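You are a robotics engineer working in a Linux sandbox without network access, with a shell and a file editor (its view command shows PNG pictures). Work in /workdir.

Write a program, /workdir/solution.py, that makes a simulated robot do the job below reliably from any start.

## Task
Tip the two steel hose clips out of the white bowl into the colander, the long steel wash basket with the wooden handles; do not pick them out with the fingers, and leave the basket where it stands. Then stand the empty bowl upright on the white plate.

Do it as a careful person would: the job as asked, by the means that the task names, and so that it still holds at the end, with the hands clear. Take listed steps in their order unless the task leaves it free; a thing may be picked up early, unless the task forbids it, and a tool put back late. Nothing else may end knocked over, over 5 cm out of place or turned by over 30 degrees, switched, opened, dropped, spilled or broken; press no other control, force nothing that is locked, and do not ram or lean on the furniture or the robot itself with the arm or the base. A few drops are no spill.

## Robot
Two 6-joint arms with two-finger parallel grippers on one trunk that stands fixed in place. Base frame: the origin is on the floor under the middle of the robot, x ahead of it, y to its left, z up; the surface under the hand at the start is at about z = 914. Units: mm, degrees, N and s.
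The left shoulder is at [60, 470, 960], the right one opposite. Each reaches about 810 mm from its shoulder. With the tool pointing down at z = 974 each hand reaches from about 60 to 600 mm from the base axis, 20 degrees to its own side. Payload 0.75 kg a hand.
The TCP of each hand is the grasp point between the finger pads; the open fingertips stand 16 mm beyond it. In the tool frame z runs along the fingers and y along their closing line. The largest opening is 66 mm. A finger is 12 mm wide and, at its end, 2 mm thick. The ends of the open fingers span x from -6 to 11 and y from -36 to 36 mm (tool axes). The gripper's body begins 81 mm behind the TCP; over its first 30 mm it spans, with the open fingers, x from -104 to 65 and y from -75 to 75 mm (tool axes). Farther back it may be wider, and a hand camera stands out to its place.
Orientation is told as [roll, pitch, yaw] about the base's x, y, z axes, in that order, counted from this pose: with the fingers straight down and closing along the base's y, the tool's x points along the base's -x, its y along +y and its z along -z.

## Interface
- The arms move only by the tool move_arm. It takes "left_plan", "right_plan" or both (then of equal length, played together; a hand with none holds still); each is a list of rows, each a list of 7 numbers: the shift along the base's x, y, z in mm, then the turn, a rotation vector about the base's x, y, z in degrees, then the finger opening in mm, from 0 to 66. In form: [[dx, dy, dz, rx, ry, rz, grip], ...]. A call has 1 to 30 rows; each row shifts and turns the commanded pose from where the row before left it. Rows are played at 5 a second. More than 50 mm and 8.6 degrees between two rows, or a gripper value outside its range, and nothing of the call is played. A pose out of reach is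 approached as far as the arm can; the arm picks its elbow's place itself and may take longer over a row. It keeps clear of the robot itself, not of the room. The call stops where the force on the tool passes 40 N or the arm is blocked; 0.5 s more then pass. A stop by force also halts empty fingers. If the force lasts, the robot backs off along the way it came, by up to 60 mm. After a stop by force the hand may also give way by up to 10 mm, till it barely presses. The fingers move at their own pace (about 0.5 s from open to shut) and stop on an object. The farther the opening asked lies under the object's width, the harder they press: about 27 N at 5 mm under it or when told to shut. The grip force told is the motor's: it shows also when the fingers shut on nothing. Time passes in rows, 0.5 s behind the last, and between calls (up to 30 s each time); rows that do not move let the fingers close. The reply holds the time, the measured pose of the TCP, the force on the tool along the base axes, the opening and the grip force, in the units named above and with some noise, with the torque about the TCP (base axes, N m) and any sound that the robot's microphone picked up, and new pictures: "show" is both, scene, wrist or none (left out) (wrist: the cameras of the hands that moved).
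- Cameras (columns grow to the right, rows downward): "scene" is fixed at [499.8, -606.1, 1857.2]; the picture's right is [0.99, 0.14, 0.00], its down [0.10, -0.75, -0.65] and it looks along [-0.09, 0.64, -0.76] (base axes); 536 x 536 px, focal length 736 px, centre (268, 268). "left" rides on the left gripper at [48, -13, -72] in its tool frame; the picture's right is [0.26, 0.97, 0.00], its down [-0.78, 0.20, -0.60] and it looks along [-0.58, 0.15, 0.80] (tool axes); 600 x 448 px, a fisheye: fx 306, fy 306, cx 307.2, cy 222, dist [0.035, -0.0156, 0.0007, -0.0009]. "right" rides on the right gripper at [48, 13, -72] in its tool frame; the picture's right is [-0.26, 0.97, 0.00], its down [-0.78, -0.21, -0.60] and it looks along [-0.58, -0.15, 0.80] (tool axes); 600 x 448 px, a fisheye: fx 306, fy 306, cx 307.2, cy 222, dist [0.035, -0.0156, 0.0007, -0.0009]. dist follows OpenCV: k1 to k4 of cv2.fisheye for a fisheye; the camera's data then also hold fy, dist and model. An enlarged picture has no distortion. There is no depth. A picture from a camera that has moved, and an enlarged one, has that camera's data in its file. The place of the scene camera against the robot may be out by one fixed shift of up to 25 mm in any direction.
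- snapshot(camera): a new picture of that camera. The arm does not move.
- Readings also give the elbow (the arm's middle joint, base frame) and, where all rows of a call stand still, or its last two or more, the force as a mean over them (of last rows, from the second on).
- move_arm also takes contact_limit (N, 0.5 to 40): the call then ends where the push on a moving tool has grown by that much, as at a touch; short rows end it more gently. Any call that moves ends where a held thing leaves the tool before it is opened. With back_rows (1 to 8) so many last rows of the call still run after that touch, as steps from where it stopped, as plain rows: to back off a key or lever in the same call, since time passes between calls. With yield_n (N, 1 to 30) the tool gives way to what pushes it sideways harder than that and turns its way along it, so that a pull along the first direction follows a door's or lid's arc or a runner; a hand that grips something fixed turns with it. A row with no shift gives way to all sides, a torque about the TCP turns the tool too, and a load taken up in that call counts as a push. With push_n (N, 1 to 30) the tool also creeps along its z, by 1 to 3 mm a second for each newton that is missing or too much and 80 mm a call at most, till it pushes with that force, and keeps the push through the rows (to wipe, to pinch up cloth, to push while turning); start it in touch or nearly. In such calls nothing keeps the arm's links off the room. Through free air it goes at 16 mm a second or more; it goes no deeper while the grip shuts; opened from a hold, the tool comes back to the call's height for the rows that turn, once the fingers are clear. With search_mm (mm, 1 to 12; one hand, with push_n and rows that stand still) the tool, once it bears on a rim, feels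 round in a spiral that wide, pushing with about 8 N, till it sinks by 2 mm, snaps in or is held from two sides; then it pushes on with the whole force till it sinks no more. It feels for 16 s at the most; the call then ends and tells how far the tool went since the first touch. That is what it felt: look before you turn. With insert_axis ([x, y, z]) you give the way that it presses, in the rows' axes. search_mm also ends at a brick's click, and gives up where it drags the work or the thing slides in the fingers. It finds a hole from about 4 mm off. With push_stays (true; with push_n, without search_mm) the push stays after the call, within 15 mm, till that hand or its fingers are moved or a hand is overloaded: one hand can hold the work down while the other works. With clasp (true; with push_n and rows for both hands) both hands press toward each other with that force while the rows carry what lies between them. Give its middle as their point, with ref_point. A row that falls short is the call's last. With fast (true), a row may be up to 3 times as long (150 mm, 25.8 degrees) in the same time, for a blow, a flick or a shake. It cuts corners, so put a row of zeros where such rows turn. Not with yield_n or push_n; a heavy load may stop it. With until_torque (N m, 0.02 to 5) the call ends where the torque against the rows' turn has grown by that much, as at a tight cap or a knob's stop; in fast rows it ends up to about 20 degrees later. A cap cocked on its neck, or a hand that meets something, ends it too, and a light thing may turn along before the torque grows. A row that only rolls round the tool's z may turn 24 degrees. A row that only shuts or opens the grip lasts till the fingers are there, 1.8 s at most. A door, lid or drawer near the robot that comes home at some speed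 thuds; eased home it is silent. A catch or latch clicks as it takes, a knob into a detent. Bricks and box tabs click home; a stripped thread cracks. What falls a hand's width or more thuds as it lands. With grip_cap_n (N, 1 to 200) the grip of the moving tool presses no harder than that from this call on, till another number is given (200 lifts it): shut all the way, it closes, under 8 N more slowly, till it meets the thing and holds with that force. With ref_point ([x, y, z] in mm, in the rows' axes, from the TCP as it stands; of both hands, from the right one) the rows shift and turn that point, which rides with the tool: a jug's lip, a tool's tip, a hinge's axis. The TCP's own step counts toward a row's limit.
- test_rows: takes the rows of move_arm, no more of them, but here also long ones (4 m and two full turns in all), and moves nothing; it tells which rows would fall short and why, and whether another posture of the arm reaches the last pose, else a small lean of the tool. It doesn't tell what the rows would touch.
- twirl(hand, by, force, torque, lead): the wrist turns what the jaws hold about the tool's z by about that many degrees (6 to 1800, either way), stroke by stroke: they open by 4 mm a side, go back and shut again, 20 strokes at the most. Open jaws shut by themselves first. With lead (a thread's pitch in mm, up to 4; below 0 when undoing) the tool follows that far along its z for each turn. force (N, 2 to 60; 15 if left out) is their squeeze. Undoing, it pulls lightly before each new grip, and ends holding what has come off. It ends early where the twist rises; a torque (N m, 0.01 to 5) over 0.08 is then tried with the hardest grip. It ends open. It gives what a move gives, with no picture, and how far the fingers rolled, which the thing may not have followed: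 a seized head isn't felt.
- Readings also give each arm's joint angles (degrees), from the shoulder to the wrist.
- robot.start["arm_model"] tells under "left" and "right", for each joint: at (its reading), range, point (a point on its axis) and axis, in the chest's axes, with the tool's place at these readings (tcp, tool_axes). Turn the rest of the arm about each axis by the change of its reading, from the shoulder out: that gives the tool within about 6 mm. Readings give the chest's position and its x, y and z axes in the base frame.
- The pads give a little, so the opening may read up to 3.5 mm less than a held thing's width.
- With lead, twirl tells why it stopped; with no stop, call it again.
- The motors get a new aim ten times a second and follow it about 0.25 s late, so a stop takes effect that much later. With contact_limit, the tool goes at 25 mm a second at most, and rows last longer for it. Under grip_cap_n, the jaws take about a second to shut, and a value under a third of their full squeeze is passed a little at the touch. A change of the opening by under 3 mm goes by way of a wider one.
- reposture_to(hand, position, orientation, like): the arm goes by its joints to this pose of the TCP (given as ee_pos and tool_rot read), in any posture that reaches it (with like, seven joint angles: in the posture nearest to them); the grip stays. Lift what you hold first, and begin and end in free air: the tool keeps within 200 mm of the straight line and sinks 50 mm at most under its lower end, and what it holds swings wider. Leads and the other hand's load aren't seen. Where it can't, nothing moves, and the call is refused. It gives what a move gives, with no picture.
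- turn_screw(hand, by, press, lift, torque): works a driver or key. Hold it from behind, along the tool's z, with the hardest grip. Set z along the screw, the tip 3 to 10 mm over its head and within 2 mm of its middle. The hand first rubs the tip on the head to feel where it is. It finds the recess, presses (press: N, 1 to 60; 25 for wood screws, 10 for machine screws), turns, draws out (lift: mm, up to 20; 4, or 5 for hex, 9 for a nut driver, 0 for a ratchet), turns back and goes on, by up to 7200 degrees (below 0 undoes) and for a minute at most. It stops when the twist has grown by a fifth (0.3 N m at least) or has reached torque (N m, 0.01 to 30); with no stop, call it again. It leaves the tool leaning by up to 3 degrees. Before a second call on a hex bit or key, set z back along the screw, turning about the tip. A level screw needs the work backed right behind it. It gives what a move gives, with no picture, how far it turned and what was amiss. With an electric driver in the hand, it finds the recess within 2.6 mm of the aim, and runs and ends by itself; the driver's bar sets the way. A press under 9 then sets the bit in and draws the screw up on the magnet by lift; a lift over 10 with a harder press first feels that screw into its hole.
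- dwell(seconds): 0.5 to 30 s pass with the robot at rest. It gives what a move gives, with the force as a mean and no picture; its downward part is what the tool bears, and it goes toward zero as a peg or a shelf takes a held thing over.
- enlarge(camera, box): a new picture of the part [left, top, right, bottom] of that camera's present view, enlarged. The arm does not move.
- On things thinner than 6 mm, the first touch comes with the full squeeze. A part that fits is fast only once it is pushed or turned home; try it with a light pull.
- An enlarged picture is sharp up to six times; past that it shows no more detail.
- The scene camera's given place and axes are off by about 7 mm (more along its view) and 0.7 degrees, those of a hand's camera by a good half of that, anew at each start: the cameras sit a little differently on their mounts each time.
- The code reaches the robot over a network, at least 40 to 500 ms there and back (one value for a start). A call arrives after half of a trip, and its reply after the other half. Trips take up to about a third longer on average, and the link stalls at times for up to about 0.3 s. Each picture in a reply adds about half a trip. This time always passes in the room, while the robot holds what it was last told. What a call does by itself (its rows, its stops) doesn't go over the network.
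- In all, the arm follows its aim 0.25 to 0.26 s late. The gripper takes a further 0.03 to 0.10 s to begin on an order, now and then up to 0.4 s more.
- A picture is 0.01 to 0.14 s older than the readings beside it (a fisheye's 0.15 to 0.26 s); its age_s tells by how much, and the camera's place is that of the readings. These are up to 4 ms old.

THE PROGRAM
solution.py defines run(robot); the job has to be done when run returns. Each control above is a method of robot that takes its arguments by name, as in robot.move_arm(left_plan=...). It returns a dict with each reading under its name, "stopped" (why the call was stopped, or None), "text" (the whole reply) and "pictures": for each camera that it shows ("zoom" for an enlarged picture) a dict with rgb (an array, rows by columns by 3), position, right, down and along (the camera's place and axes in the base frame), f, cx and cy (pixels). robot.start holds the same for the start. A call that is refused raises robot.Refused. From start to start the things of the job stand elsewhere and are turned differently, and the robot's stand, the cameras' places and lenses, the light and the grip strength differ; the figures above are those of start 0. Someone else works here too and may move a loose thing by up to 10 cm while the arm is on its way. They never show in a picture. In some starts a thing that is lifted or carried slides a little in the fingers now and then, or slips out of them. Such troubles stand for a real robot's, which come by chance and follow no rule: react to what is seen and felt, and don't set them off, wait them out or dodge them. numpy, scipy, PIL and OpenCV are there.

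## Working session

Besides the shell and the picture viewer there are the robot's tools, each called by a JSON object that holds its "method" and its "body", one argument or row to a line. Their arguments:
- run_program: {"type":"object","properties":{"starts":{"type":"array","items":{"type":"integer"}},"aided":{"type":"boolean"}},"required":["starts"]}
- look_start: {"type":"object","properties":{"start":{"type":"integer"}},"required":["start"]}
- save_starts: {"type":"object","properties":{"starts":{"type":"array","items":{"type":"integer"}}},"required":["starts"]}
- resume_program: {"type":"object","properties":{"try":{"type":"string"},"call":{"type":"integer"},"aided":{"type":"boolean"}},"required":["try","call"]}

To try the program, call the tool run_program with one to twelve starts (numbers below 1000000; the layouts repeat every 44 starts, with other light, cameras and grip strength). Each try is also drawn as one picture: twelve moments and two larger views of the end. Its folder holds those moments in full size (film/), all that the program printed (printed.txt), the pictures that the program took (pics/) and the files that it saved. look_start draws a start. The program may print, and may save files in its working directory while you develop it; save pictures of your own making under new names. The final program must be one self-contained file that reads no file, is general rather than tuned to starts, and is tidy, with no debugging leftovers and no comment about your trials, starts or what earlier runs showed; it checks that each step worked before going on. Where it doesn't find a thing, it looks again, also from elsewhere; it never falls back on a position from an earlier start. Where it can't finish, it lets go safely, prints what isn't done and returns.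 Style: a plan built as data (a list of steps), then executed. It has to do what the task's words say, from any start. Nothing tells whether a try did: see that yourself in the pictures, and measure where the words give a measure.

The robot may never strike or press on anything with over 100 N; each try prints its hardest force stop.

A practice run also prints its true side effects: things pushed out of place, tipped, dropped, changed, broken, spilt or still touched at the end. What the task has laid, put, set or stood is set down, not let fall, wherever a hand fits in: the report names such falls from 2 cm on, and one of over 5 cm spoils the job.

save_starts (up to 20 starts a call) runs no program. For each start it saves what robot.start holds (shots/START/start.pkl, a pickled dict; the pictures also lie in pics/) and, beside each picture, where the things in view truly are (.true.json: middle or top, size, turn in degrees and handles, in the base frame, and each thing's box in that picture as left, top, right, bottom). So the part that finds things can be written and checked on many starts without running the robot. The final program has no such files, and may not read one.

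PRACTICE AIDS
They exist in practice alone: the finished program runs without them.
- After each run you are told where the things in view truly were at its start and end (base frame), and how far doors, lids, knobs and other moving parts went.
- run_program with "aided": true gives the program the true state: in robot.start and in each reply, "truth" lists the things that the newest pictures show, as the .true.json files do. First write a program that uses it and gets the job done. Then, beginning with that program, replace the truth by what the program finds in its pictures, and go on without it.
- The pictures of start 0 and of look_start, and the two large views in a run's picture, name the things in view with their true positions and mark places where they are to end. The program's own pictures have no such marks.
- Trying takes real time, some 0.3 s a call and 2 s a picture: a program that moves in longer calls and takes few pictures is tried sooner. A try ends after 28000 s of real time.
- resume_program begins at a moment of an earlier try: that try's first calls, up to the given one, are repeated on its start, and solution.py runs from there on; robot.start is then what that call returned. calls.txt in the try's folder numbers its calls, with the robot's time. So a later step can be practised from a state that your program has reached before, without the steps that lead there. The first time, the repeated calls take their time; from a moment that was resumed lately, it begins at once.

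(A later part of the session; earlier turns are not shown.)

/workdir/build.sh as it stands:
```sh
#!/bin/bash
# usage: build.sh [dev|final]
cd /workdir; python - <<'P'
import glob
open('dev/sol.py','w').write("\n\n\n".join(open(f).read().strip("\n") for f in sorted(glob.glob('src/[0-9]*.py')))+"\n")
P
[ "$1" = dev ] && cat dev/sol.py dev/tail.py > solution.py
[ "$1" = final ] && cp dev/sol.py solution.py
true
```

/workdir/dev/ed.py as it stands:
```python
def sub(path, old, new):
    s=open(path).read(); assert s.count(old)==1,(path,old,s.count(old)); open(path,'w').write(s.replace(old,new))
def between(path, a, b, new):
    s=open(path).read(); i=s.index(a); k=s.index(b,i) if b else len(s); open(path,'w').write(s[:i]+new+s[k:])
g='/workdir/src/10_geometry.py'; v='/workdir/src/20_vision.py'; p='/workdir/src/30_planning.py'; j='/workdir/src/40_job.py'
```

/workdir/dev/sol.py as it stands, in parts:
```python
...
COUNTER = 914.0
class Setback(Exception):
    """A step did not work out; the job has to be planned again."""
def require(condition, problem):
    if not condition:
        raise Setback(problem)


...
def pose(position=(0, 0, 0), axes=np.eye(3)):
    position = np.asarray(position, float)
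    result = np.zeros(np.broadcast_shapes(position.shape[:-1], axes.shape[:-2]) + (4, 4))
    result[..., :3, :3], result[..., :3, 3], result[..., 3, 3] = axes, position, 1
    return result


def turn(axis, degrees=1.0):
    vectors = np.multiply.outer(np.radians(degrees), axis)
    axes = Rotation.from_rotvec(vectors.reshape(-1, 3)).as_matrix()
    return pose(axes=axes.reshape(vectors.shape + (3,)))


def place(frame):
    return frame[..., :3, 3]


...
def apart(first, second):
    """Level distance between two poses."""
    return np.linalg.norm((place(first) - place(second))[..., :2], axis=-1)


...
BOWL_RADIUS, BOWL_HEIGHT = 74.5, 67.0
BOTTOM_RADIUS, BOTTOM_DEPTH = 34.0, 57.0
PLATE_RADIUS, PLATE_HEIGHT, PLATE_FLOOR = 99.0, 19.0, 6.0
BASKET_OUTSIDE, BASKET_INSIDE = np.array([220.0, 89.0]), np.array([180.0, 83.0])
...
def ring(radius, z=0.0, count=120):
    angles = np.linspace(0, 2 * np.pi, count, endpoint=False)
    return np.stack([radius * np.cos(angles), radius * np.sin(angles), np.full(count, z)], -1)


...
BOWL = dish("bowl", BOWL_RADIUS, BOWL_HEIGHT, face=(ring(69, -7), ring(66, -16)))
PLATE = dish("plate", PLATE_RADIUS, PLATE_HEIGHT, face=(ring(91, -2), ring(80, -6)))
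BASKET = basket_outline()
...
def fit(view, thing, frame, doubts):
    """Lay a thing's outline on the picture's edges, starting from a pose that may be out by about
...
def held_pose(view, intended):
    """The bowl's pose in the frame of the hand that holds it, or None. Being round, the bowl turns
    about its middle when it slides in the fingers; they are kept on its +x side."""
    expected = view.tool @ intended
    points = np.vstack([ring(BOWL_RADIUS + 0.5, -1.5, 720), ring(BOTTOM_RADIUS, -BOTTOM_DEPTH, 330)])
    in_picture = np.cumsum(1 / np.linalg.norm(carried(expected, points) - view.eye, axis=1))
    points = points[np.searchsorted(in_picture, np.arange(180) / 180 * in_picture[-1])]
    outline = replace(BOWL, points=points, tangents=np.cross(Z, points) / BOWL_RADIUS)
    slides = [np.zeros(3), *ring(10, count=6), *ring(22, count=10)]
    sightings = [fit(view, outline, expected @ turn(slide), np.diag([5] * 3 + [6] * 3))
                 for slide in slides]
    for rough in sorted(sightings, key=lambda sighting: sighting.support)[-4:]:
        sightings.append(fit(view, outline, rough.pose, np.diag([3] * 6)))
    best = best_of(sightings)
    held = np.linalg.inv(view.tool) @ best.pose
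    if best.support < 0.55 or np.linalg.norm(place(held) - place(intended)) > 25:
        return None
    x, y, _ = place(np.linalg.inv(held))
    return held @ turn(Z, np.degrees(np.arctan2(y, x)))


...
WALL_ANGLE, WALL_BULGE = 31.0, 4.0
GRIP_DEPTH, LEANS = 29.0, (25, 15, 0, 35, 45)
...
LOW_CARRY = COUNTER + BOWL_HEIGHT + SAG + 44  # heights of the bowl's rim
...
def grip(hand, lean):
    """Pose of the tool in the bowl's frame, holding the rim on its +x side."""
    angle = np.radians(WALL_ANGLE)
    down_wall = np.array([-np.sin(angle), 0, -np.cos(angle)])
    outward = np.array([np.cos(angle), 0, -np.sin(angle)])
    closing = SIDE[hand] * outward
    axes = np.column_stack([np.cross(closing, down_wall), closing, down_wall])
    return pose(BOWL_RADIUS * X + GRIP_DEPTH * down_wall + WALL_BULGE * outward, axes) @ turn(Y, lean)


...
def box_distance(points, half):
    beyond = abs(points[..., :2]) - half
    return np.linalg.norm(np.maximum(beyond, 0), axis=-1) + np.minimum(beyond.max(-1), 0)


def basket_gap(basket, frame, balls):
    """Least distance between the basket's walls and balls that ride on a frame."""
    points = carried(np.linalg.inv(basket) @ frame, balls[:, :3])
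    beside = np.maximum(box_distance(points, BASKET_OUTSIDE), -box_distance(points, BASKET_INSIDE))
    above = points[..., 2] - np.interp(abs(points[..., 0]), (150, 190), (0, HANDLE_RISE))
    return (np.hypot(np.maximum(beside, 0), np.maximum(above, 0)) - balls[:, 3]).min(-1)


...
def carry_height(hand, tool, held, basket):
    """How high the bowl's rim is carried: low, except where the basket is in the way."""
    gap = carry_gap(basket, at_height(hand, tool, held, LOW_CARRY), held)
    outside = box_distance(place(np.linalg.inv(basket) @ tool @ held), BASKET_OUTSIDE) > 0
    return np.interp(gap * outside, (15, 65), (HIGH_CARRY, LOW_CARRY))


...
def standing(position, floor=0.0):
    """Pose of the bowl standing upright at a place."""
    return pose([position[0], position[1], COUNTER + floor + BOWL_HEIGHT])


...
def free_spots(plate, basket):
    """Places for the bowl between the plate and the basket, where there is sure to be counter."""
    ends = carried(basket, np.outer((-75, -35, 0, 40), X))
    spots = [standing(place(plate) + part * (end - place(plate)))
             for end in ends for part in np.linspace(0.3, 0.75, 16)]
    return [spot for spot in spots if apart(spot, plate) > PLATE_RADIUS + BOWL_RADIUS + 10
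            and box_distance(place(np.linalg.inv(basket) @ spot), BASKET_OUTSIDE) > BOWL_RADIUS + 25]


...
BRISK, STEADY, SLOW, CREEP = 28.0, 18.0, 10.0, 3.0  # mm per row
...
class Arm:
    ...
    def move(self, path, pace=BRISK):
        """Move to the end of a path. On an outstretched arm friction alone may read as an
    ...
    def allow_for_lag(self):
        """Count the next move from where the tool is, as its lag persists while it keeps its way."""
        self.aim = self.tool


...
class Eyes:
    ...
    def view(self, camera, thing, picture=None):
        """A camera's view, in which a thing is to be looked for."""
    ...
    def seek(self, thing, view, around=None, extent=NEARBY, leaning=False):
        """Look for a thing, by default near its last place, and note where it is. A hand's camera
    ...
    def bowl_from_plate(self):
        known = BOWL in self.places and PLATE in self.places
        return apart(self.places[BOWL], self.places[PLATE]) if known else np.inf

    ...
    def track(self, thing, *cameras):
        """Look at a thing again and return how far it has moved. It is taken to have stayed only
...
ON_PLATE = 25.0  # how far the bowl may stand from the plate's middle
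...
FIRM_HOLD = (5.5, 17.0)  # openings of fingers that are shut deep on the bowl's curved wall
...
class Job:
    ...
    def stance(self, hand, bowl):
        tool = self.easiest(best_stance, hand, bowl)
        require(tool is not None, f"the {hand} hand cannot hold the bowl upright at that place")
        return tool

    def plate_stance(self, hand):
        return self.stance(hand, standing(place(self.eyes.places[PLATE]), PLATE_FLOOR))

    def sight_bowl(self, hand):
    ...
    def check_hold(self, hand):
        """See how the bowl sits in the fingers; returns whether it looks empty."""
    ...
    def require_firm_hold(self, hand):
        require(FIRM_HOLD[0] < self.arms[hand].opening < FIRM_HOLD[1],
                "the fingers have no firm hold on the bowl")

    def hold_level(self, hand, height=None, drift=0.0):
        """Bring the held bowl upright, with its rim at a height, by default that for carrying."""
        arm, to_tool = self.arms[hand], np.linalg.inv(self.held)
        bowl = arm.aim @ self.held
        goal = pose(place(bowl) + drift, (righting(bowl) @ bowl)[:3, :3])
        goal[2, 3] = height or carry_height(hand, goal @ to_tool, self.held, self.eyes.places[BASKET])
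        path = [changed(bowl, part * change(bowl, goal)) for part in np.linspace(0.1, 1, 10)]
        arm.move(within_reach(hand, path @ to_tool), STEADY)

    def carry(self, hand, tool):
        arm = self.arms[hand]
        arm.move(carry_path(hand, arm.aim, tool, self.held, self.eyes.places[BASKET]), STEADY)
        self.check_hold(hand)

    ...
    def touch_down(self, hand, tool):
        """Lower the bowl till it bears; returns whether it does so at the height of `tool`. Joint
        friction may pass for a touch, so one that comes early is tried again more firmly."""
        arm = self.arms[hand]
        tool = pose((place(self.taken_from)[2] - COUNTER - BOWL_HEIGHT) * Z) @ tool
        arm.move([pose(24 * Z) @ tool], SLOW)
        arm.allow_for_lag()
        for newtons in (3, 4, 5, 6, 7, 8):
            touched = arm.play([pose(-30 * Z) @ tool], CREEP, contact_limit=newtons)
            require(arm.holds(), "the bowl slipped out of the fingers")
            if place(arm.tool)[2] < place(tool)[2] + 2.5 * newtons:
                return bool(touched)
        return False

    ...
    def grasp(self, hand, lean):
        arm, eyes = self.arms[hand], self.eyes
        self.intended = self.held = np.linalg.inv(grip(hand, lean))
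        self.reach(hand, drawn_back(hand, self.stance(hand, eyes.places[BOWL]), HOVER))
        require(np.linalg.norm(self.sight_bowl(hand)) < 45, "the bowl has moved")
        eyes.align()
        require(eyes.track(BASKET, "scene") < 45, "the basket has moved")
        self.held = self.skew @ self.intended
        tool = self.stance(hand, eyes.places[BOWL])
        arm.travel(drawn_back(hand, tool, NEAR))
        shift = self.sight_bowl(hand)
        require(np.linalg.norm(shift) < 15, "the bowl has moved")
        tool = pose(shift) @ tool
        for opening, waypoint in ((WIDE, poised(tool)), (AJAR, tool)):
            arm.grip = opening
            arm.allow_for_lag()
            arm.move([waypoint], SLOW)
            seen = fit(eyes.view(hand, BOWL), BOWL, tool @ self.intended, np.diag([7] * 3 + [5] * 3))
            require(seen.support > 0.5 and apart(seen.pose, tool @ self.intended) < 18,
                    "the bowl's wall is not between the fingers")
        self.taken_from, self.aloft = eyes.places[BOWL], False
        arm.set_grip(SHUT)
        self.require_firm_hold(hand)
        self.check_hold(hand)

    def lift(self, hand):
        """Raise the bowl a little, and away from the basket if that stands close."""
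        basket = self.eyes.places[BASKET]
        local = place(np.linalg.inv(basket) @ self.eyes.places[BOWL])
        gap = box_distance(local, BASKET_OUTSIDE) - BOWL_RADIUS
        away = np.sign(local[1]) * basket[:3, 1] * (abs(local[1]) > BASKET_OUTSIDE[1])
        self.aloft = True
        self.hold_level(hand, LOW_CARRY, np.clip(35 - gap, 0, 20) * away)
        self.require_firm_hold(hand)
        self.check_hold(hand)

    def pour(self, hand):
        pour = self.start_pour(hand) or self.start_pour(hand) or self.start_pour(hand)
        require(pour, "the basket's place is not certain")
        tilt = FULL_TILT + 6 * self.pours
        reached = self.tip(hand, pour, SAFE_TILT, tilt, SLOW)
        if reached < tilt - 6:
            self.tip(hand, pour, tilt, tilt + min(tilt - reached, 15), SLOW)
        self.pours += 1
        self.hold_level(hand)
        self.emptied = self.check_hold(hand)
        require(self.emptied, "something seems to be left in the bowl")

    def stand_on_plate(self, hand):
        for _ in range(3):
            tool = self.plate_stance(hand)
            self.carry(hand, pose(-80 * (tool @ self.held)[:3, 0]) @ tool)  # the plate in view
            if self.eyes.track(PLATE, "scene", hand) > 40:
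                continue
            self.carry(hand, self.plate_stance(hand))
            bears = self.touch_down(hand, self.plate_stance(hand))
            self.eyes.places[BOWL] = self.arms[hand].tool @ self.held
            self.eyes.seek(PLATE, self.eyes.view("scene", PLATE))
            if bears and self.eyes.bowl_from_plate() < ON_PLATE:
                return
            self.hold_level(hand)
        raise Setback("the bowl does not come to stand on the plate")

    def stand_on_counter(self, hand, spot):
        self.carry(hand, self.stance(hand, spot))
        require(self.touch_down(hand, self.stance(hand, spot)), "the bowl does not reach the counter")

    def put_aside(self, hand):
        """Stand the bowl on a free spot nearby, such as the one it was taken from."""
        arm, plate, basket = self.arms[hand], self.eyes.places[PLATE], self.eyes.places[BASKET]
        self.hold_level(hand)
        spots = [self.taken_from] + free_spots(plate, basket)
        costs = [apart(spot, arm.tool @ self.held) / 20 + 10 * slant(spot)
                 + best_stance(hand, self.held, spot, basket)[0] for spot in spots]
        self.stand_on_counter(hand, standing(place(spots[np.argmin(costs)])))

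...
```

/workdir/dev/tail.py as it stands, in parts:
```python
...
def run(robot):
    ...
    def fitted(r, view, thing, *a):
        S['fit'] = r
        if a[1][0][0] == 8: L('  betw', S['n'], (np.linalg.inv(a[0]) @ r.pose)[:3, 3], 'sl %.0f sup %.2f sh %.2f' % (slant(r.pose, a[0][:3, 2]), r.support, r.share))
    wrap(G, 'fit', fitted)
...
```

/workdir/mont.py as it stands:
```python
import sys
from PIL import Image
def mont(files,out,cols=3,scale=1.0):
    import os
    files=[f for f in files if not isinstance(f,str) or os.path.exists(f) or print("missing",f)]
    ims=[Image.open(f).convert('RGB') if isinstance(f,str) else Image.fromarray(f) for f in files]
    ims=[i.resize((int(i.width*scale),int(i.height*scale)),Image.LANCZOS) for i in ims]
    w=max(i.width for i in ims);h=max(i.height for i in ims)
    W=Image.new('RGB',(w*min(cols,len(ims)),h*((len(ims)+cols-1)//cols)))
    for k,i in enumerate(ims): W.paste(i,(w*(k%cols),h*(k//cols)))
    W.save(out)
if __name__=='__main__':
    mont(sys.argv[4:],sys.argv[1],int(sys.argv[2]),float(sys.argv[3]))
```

```bash
cd /workdir && P=runs/017_start193/pics; python mont.py /tmp/m.png 2 0.9 $P/027_right.png $P/030_right.png $P/032_right.png $P/034_right.png; cat > dev/gr.py <<'E'
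import sys,re
for d in sys.argv[1:]:
    L=[l for l in open(d+'/log.txt') if 'basket scene' not in l and 'clutter' not in l]
    for i,l in enumerate(L):
        if l.startswith('LIFT'):
            m=[x for x in L[:i] if x.startswith('  mv')][-3:]; a=[x for x in L[i:] if x.startswith('  mv')][0]
            h=[x for x in L[:i] if x.startswith('  held')][-1]
            e=lambda s:re.search(r'e (\[.*?\])',s).group(1); op=lambda s:re.search(r'op (\S+)',s).group(1)
            print(d[5:], m[0].split()[2], *[e(x).ljust(16) for x in m], op(m[2]), op(a), 'tilt', m[2].split()[-1], a.split()[-1], 'lift', e(a), ' '.join(h.split()[2:]))
E
python dev/gr.py runs/01[3567]_*
```

```text
013_start11 r [-1. -1. -9.]    [-4. -3.  1.]    [-2. -2.  2.]    10.2 10.6 tilt 6 8 lift [-2. -0. -7.] [-1. 5. 1.] [10. 5.] tilt 14
013_start11 l [-1.  0.  2.]    [-1.  3. -6.]    [ 0.  2. -4.]    10.6 9.6 tilt 7 9 lift [  2.   1. -30.] [ 5. -3. 12.] [ 5. -4.] tilt 5
013_start136 l [-1. -1.  0.]    [-1.  2. -4.]    [ 0.  1. -3.]    10.1 9.6 tilt 5 7 lift [  1.   2. -27.] [-3. -6. 5.] [ 3. -5.] tilt 6
013_start137 l [ 1. -1. -0.]    [-1.  2. -2.]    [-1.  2. -2.]    10.1 9.9 tilt 6 8 lift [ -2.   1. -16.] [-1. -2. -0.] [10. -7.] tilt 11
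013_start138 l [-2. -2. -1.]    [-2.  5. -6.]    [-0.  3. -3.]    10.4 9.4 tilt 7 12 lift [  1.   3. -30.] [ 1. -4. 4.] [ 9. -5.] tilt 10
013_start139 l [ 0. -1. -0.]    [-4.  3. -4.]    [-2.  1. -3.]    10.3 9.9 tilt 6 11 lift [ -0.   1. -19.] [-0. -3. 2.] [ 9. -5.] tilt 9
013_start99 r [-1. -0. -3.]    [-5. -2. -3.]    [-3. -1. -1.]    11.1 10.2 tilt 8 6 lift [ -4.  -0. -10.] [3. 4. 7.] [10. 2.] tilt 14
013_start99 l [ 3. -2. -0.]    [-1.  1.  5.]    [-2.  0.  3.]    9.9 9.9 tilt 5 2 lift [ -1.   0. -25.] [-1. -6. 6.] [ 3. -3.] tilt 5
013_start99 l [ 2. -0.  0.]    [-1. -0.  2.]    [-1. -0.  1.]    9.9 9.6 tilt 13 3 lift [  1.  -1. -20.] [ 2. -2. 10.] [ 4. -8.] tilt 16
015_start132 l [-1. -1. -0.]    [-3.  3. -6.]    [-2.  2. -5.]    10.0 9.9 tilt 6 10 lift [  0.   3. -13.] [ 0. -3. 2.] [ 9. -5.] tilt 9
015_start133 r [1. 0. 1.]       [-4.  1.  1.]    [-3.  1.  0.]    13.1 11.3 tilt 12 14 lift [ -1.   4. -43.] [ 4. 11. 10.] [11. 7.] tilt 16
015_start133 l [-3. -2.  0.]    [-1.  3. -7.]    [ 1.  3. -5.]    9.9 9.7 tilt 6 5 lift [  1.   3. -23.] [-1. -5. 9.] [ 3. -4.] tilt 7
015_start134 l [-1. -2.  1.]    [-2.  4. -5.]    [-1.  3. -4.]    10.6 9.9 tilt 5 8 lift [  1.   2. -31.] [ 2. -4. 9.] [ 6. -2.] tilt 6
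015_start135 l [-2. -1.  2.]    [-3.  1. -3.]    [-3.  0. -3.]    10.4 10.1 tilt 5 6 lift [ -2.   2. -30.] [ 1. -6. 8.] [ 5. -1.] tilt 7
015_start135 l [-1. -1.  1.]    [-4.  2. -4.]    [-3.  1. -3.]    10.4 9.9 tilt 5 7 lift [ -4.   0. -24.] [ 1. -6. 9.] [ 5. -1.] tilt 6
015_start140 l [ 1. -2.  1.]    [ 1.  4. -1.]    [ 1.  3. -2.]    10.7 10.0 tilt 5 7 lift [ -1.   5. -30.] [ 2. -6. 7.] [ 4. -3.] tilt 7
015_start141 l [-1. -1. -1.]    [-2.  3. -4.]    [-1.  1. -2.]    10.6 9.9 tilt 7 11 lift [ -0.   2. -28.] [ 2. -5. 4.] [ 8. -6.] tilt 9
015_start142 l [-2. -2.  1.]    [-1.  3. -4.]    [-0.  2. -3.]    9.9 9.4 tilt 7 7 lift [  0.   1. -23.] [-2. -5. 8.] [ 5. -5.] tilt 5
015_start143 r [-0. -0. -4.]    [-6. -2. -4.]    [-2. -2. -1.]    10.5 10.1 tilt 7 6 lift [ -4.  -0. -10.] [2. 4. 9.] [9. 2.] tilt 12
015_start143 l [ 0. -0. -1.]    [-2.  2. -6.]    [-0. -0. -3.]    9.7 9.2 tilt 8 8 lift [  1.  -0. -27.] [-1. -6. 5.] [ 2. -7.] tilt 8
015_start144 l [-1. -1.  1.]    [-1.  3. -5.]    [ 0.  1. -3.]    10.5 9.7 tilt 5 10 lift [  2.   0. -29.] [ 1. -6. 4.] [ 6. -5.] tilt 8
015_start145 l [-2. -2.  1.]    [-3.  5. -6.]    [-1.  3. -4.]    10.8 10.2 tilt 6 8 lift [  0.   2. -30.] [ 2. -5. 8.] [ 5. -2.] tilt 10
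015_start56 l [-2. -2.  0.]    [-3.  4. -7.]    [-1.  1. -3.]    10.4 9.6 tilt 6 9 lift [ -1.   1. -31.] [-2. -6. 6.] [ 5. -3.] tilt 7
015_start97 l [ 0. -0. -1.]    [-2.  3. -7.]    [-0.  1. -5.]    10.1 9.4 tilt 6 8 lift [ -1.   0. -26.] [-0. -6. 7.] [ 3. -6.] tilt 5
016_start146 l [-1. -1. -0.]    [-3.  4. -5.]    [-2.  2. -4.]    11.6 10.2 tilt 8 12 lift [  2.   2. -29.] [ 3. -9. 8.] [ 5. -5.] tilt 6
016_start147 l [-1. -2.  2.]    [-3.  4. -5.]    [-2.  3. -4.]    10.5 9.8 tilt 7 8 lift [  1.   3. -23.] [ 2. -4. 7.] [ 8. -4.] tilt 10
016_start148 l [-3. -1.  2.]    [-2.  5. -6.]    [ 0.  3. -4.]    10.0 16.3 tilt 7 23 lift [  1.   1. -21.] [-0. -3. 3.] [ 9. -8.] tilt 10
016_start149 r [-0. -0. -8.]    [-3. -3.  1.]    [-1. -2. -1.]    9.8 9.8 tilt 6 4 lift [ 2. -2. -7.] [ 2. 5. 10.] [1. 4.] tilt 7
016_start149 l [-2. -1.  1.]    [-1.  5. -6.]    [ 0.  3. -4.]    10.1 9.8 tilt 6 4 lift [  1.   2. -29.] [ 3. -5. 9.] [ 4. -3.] tilt 5
016_start150 l [-2. -2.  1.]    [-2.  5. -6.]    [ 0.  3. -4.]    10.9 9.8 tilt 7 8 lift [ -1.   1. -29.] [ 3. -4. 10.] [ 5. -4.] tilt 5
016_start151 l [-2. -2. -1.]    [-2.  4. -8.]    [-1.  2. -6.]    11.0 9.6 tilt 7 10 lift [ -1.   1. -28.] [ 4. -4. 10.] [ 8. -4.] tilt 8
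016_start176 l [-1. -0.  0.]    [-2.  4. -7.]    [-0.  3. -6.]    10.6 17.5 tilt 7 25 lift [  1.   2. -23.] [ 3. -5. 11.] [ 5. -4.] tilt 7
016_start176 l [-2. -2.  1.]    [-2.  4. -7.]    [ 0.  2. -4.]    10.6 9.6 tilt 7 7 lift [  1.   3. -29.] [ 3. -5. 10.] [ 5. -4.] tilt 7
016_start177 r [ 1.  1. -3.]    [-4.  1. -3.]    [-3. -0. -2.]    11.8 10.4 tilt 9 10 lift [ -1.   3. -38.] [3. 9. 8.] [6. 6.] tilt 13
016_start177 l [-1. -2. -1.]    [-2.  3. -6.]    [ 0.  1. -4.]    10.4 9.6 tilt 7 7 lift [ -0.   0. -18.] [ 0. -5. 9.] [ 5. -3.] tilt 7
016_start178 l [ 1.  1. -0.]    [-1.  4. -6.]    [ 0.  2. -4.]    10.5 9.5 tilt 6 9 lift [  1.   1. -31.] [ 3. -6. 8.] [ 7. -3.] tilt 9
016_start179 l [-1. -3.  1.]    [-4.  4. -6.]    [-2.  2. -4.]    11.0 10.0 tilt 7 10 lift [  0.   2. -25.] [ 3. -4. 9.] [10. -1.] tilt 11
016_start180 l [-1. -3.  1.]    [-1.  3. -2.]    [ 1.  2. -2.]    10.1 9.8 tilt 6 12 lift [  1.   2. -25.] [-2. -6. -4.] [ 9. -7.] tilt 12
016_start187 r [-0.  1. -0.]    [-5. -3. -8.]    [-2. -2. -5.]    10.8 9.9 tilt 7 2 lift [ -2.  -2. -13.] [ 5. 5. 12.] [7. 4.] tilt 11
016_start187 l [ 2. -2. -6.]    [-3.  4.  7.]    [-3.  3.  5.]    10.3 10.3 tilt 4 2 lift [  1.   0. -19.] [-3. -6. 4.] [ 3. -2.] tilt 5
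017_start181 l [-0. -3.  2.]    [ 0.  2. -3.]    [ 1.  1. -3.]    10.0 10.0 tilt 5 7 lift [  0.   2. -30.] [ 3. -4. 9.] [ 4. -3.] tilt 3
017_start181 l [-2. -1.  1.]    [-2.  1. -5.]    [-2.  0. -5.]    11.0 10.1 tilt 7 9 lift [ -1.   0. -28.] [ 4. -4. 11.] [ 6. -2.] tilt 5
017_start182 l [-3. -2. -0.]    [-0.  5. -4.]    [ 2.  3. -2.]    9.9 10.2 tilt 6 6 lift [  3.   3. -26.] [-0. -7. -1.] [ 7. -8.] tilt 11
017_start182 l [ 1. -1. -0.]    [-4.  1. -4.]    [-2.  1. -3.]    10.6 9.9 tilt 7 9 lift [ -2.   1. -22.] [ 1. -4. 5.] [ 9. -5.] tilt 10
017_start183 l [-1. -3.  1.]    [-0.  3. -2.]    [-0.  1. -2.]    10.3 9.7 tilt 5 10 lift [  1.   3. -26.] [-0. -5. -1.] [ 7. -6.] tilt 9
017_start183 l [-2. -2. -1.]    [-1.  2. -2.]    [ 0.  1. -2.]    9.9 9.7 tilt 5 9 lift [  2.   2. -26.] [-1. -5. -2.] [ 7. -6.] tilt 9
017_start184 l [-2. -3.  1.]    [-1.  2. -3.]    [-1.  2. -2.]    10.2 9.9 tilt 5 6 lift [  1.   2. -28.] [-4. -3. 5.] [ 5. -3.] tilt 6
017_start190 l [-1. -3. -1.]    [-2.  3. -5.]    [ 0.  1. -3.]    10.1 9.6 tilt 5 7 lift [  1.   2. -30.] [ 3. -6. 8.] [ 2. -4.] tilt 4
017_start190 l [ 0. -1. -1.]    [-4.  2. -4.]    [-3.  1. -3.]    10.1 10.1 tilt 5 9 lift [ -1.   1. -30.] [ 2. -4. 8.] [ 6. -1.] tilt 4
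017_start193 r [  1.   1. -14.] [-2. -3. 16.]    [-1. -3. 10.]    10.9 2.7 tilt 8 2 lift [  2.   4. -19.] [-8. 3. -8.] [12. -1.] tilt 12
017_start193 r [-3. -2.  1.]    [-1. -2. -1.]    [-0. -2. -3.]    9.4 9.4 tilt 5 10 lift [-0. -1. -9.] [-4. 1. -3.] [13. 0.] tilt 11
017_start193 l [-1. -1. -1.]    [-3.  4. -4.]    [-1.  2. -2.]    9.8 9.8 tilt 5 4 lift [  2.   3. -30.] [ 2. -8. 6.] [ 2. -4.] tilt 5
```

View /tmp/m.png

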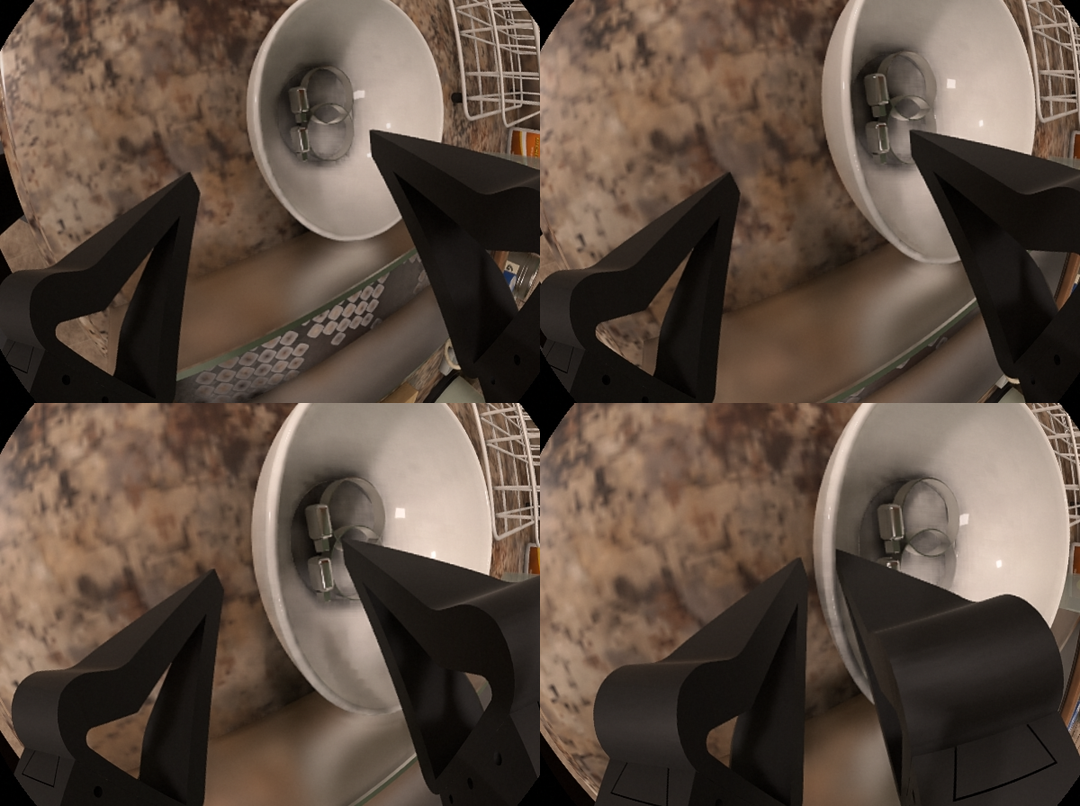

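```bash
cd /workdir && python - <<'E'
import sys; sys.path.insert(0,'dev')
from ed import *
sub(j,'''        """Count the next move from where the tool is, as its lag persists while it keeps its way."""
        self.aim = self.tool
''','''        """Count the next move from where the tool is: its lag persists while it keeps its way."""
        self.aim = self.tool

    def sink_to(self, tool):
        """Come down to a pose. A hand that sticks above it is sent on once more."""
        for most_above in (5, 9):
            self.allow_for_lag()
            self.move([tool], SLOW)
            if place(self.tool)[2] - place(tool)[2] < most_above:
                return
        raise Setback(f"the {self.hand} hand does not get down to its place")
''')
sub(j,'''            arm.allow_for_lag()
            arm.move([waypoint], SLOW)
            seen = fit(eyes.view(hand, BOWL), BOWL, tool @ self.intended, np.diag([7] * 3 + [5] * 3))
            require(seen.support > 0.5 and apart(seen.pose, tool @ self.intended) < 18,
''','''            arm.sink_to(waypoint)
            seen = fit(eyes.view(hand, BOWL), BOWL, expected, np.diag([7] * 3 + [5] * 3))
            require(seen.support > 0.5 and apart(seen.pose, expected) < 18,
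''')
sub(j,'''        tool = pose(shift) @ tool
        for opening''','''        tool = pose(shift) @ tool
        expected = tool @ self.intended
        for opening''')
between(j,'    def lift(self, hand):','    def pour(self, hand):','''    def lift(self, hand):
        """Raise the bowl a little, and away from the basket if that stands close. A bowl that
        slides till it hangs by its thin rim goes straight back down."""
        arm, basket = self.arms[hand], self.eyes.places[BASKET]
        local = place(np.linalg.inv(basket) @ self.eyes.places[BOWL])
        gap = box_distance(local, BASKET_OUTSIDE) - BOWL_RADIUS
        away = np.sign(local[1]) * basket[:3, 1] * (abs(local[1]) > BASKET_OUTSIDE[1])
        start, self.aloft = arm.aim, True
        self.hold_level(hand, LOW_CARRY, np.clip(35 - gap, 0, 20) * away)
        if arm.opening < FIRM_HOLD[0]:
            self.aloft = not self.touch_down(hand, start)
        self.require_firm_hold(hand)
        self.check_hold(hand)

''')
sub(j,'''        arm = self.arms[hand]
        tool = pose((place(self.taken_from)[2] - COUNTER - BOWL_HEIGHT) * Z) @ tool
        arm.move([pose(24 * Z) @ tool], SLOW)''','''        arm = self.arms[hand]
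        arm.move([pose(24 * Z) @ tool], SLOW)''')
sub(j,'''    def plate_stance(self, hand):
        return self.stance(hand, standing(place(self.eyes.places[PLATE]), PLATE_FLOOR))
''','''    def landing(self, hand, spot, floor=0.0):
        """The pose that stands the held bowl at a spot, where this hand reads the counter to be."""
        misread = place(self.taken_from)[2] - COUNTER - BOWL_HEIGHT
        return self.stance(hand, standing(place(spot), floor + misread))
''')
between(j,'    def stand_on_plate(self, hand):','    def put_aside(self, hand):','''    def stand_on_plate(self, hand):
        def landing():
            return self.landing(hand, self.eyes.places[PLATE], PLATE_FLOOR)

        for _ in range(3):
            tool = landing()
            self.carry(hand, pose(-80 * (tool @ self.held)[:3, 0]) @ tool)  # the plate in view
            if self.eyes.track(PLATE, "scene", hand) > 40:
                continue
            self.carry(hand, landing())
            bears = self.touch_down(hand, landing())
            self.eyes.places[BOWL] = self.arms[hand].tool @ self.held
            self.eyes.seek(PLATE, self.eyes.view("scene", PLATE))
            if bears and self.eyes.bowl_from_plate() < ON_PLATE:
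                return
            self.hold_level(hand)
        raise Setback("the bowl does not come to stand on the plate")

    def stand_on_counter(self, hand, spot):
        self.carry(hand, self.landing(hand, spot))
        bears = self.touch_down(hand, self.landing(hand, spot))
        require(bears, "the bowl does not reach the counter")

''')
sub(j,'''        goal[2, 3] = height or carry_height(hand, goal @ to_tool, self.held, self.eyes.places[BASKET])
''','''        goal[2, 3] = height or carry_height(hand, goal @ to_tool, self.held, basket)
''')
sub(j,'''        bowl = arm.aim @ self.held
        goal = pose(''','''        bowl, basket = arm.aim @ self.held, self.eyes.places[BASKET]
        goal = pose(''')
sub(v,'''    points = np.vstack([ring(BOWL_RADIUS + 0.5, -1.5, 720), ring(BOTTOM_RADIUS, -BOTTOM_DEPTH, 330)])
''','''    points = np.vstack([ring(BOWL_RADIUS + 0.5, -1.5, 720),
                        ring(BOTTOM_RADIUS, -BOTTOM_DEPTH, 330)])
''')
sub(p,'''    return pose(BOWL_RADIUS * X + GRIP_DEPTH * down_wall + WALL_BULGE * outward, axes) @ turn(Y, lean)
''','''    pinch = BOWL_RADIUS * X + GRIP_DEPTH * down_wall + WALL_BULGE * outward
    return pose(pinch, axes) @ turn(Y, lean)
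''')
sub(p,'''    return [spot for spot in spots if apart(spot, plate) > PLATE_RADIUS + BOWL_RADIUS + 10
            and box_distance(place(np.linalg.inv(basket) @ spot), BASKET_OUTSIDE) > BOWL_RADIUS + 25]
''','''    return [spot for spot in spots if apart(spot, plate) > PLATE_RADIUS + BOWL_RADIUS + 10
            and beside_basket(basket, spot) > BOWL_RADIUS + 25]
''')
sub(p,'''    outside = box_distance(place(np.linalg.inv(basket) @ tool @ held), BASKET_OUTSIDE) > 0
''','''    outside = beside_basket(basket, tool @ held) > 0
''')
sub(p,'''def basket_gap(basket, frame, balls):''','''def beside_basket(basket, frame):
    """Level distance of a pose from the basket's outline; below zero within it."""
    return box_distance(place(np.linalg.inv(basket) @ frame), BASKET_OUTSIDE)


def basket_gap(basket, frame, balls):''')
E
sed -i 's/a\[1\]\[0\]\[0\] == 8/a[1][0][0] == 7/' dev/tail.py; ./build.sh dev; awk 'length>100{print FILENAME": "FNR": "length}' src/*.py; python -m pyflakes dev/sol.py 2>&1 | head; tail -8 dev/t30.out
```

```text
python3.13: No module named pyflakes
start 4 {0: array([0, 9, 2, 1]), 1: array([0, 9, 3]), 2: array([0, 7, 2, 3])}
start 5 {0: array([ 0, 12,  2,  1]), 1: array([ 0, 12,  3]), 2: array([ 0, 10,  2,  3])}
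start 6 {0: array([ 0, 15,  2,  1]), 1: array([ 0, 15,  3]), 2: array([ 0, 13,  2,  3])}
start 7 {0: array([ 0, 18,  2,  1]), 1: array([ 0, 18,  3]), 2: array([ 0, 16,  2,  3])}
start 8 {0: array([ 0, 21,  2,  1]), 1: array([ 0, 21,  3]), 2: array([ 0, 19,  2,  3])}
start 9 {0: array([ 0, 24,  2,  1]), 1: array([ 0, 24,  3]), 2: array([ 0, 22,  2,  3])}
start 10 {0: array([ 0, 27,  2,  1]), 1: array([ 0, 27,  3]), 2: array([ 0, 25,  2,  3])}
start 11 {0: array([ 0, 30,  2,  1]), 1: array([ 0, 30,  3]), 2: array([ 0, 28,  2,  3])}
```

```bash
cd /workdir; ps aux | grep t30 | head -3; sleep 60; tail -3 dev/t30.out
```

```text
agent     7013  0.0  0.0   4320  2656 ?        S    07:41   0:00 grep t30
start 10 {0: array([ 0, 27,  2,  1]), 1: array([ 0, 27,  3]), 2: array([ 0, 25,  2,  3])}
start 11 {0: array([ 0, 30,  2,  1]), 1: array([ 0, 30,  3]), 2: array([ 0, 28,  2,  3])}
start 12 {0: array([ 0, 30,  5,  1]), 1: array([ 0, 31,  5]), 2: array([ 0, 28,  5,  3])}
```

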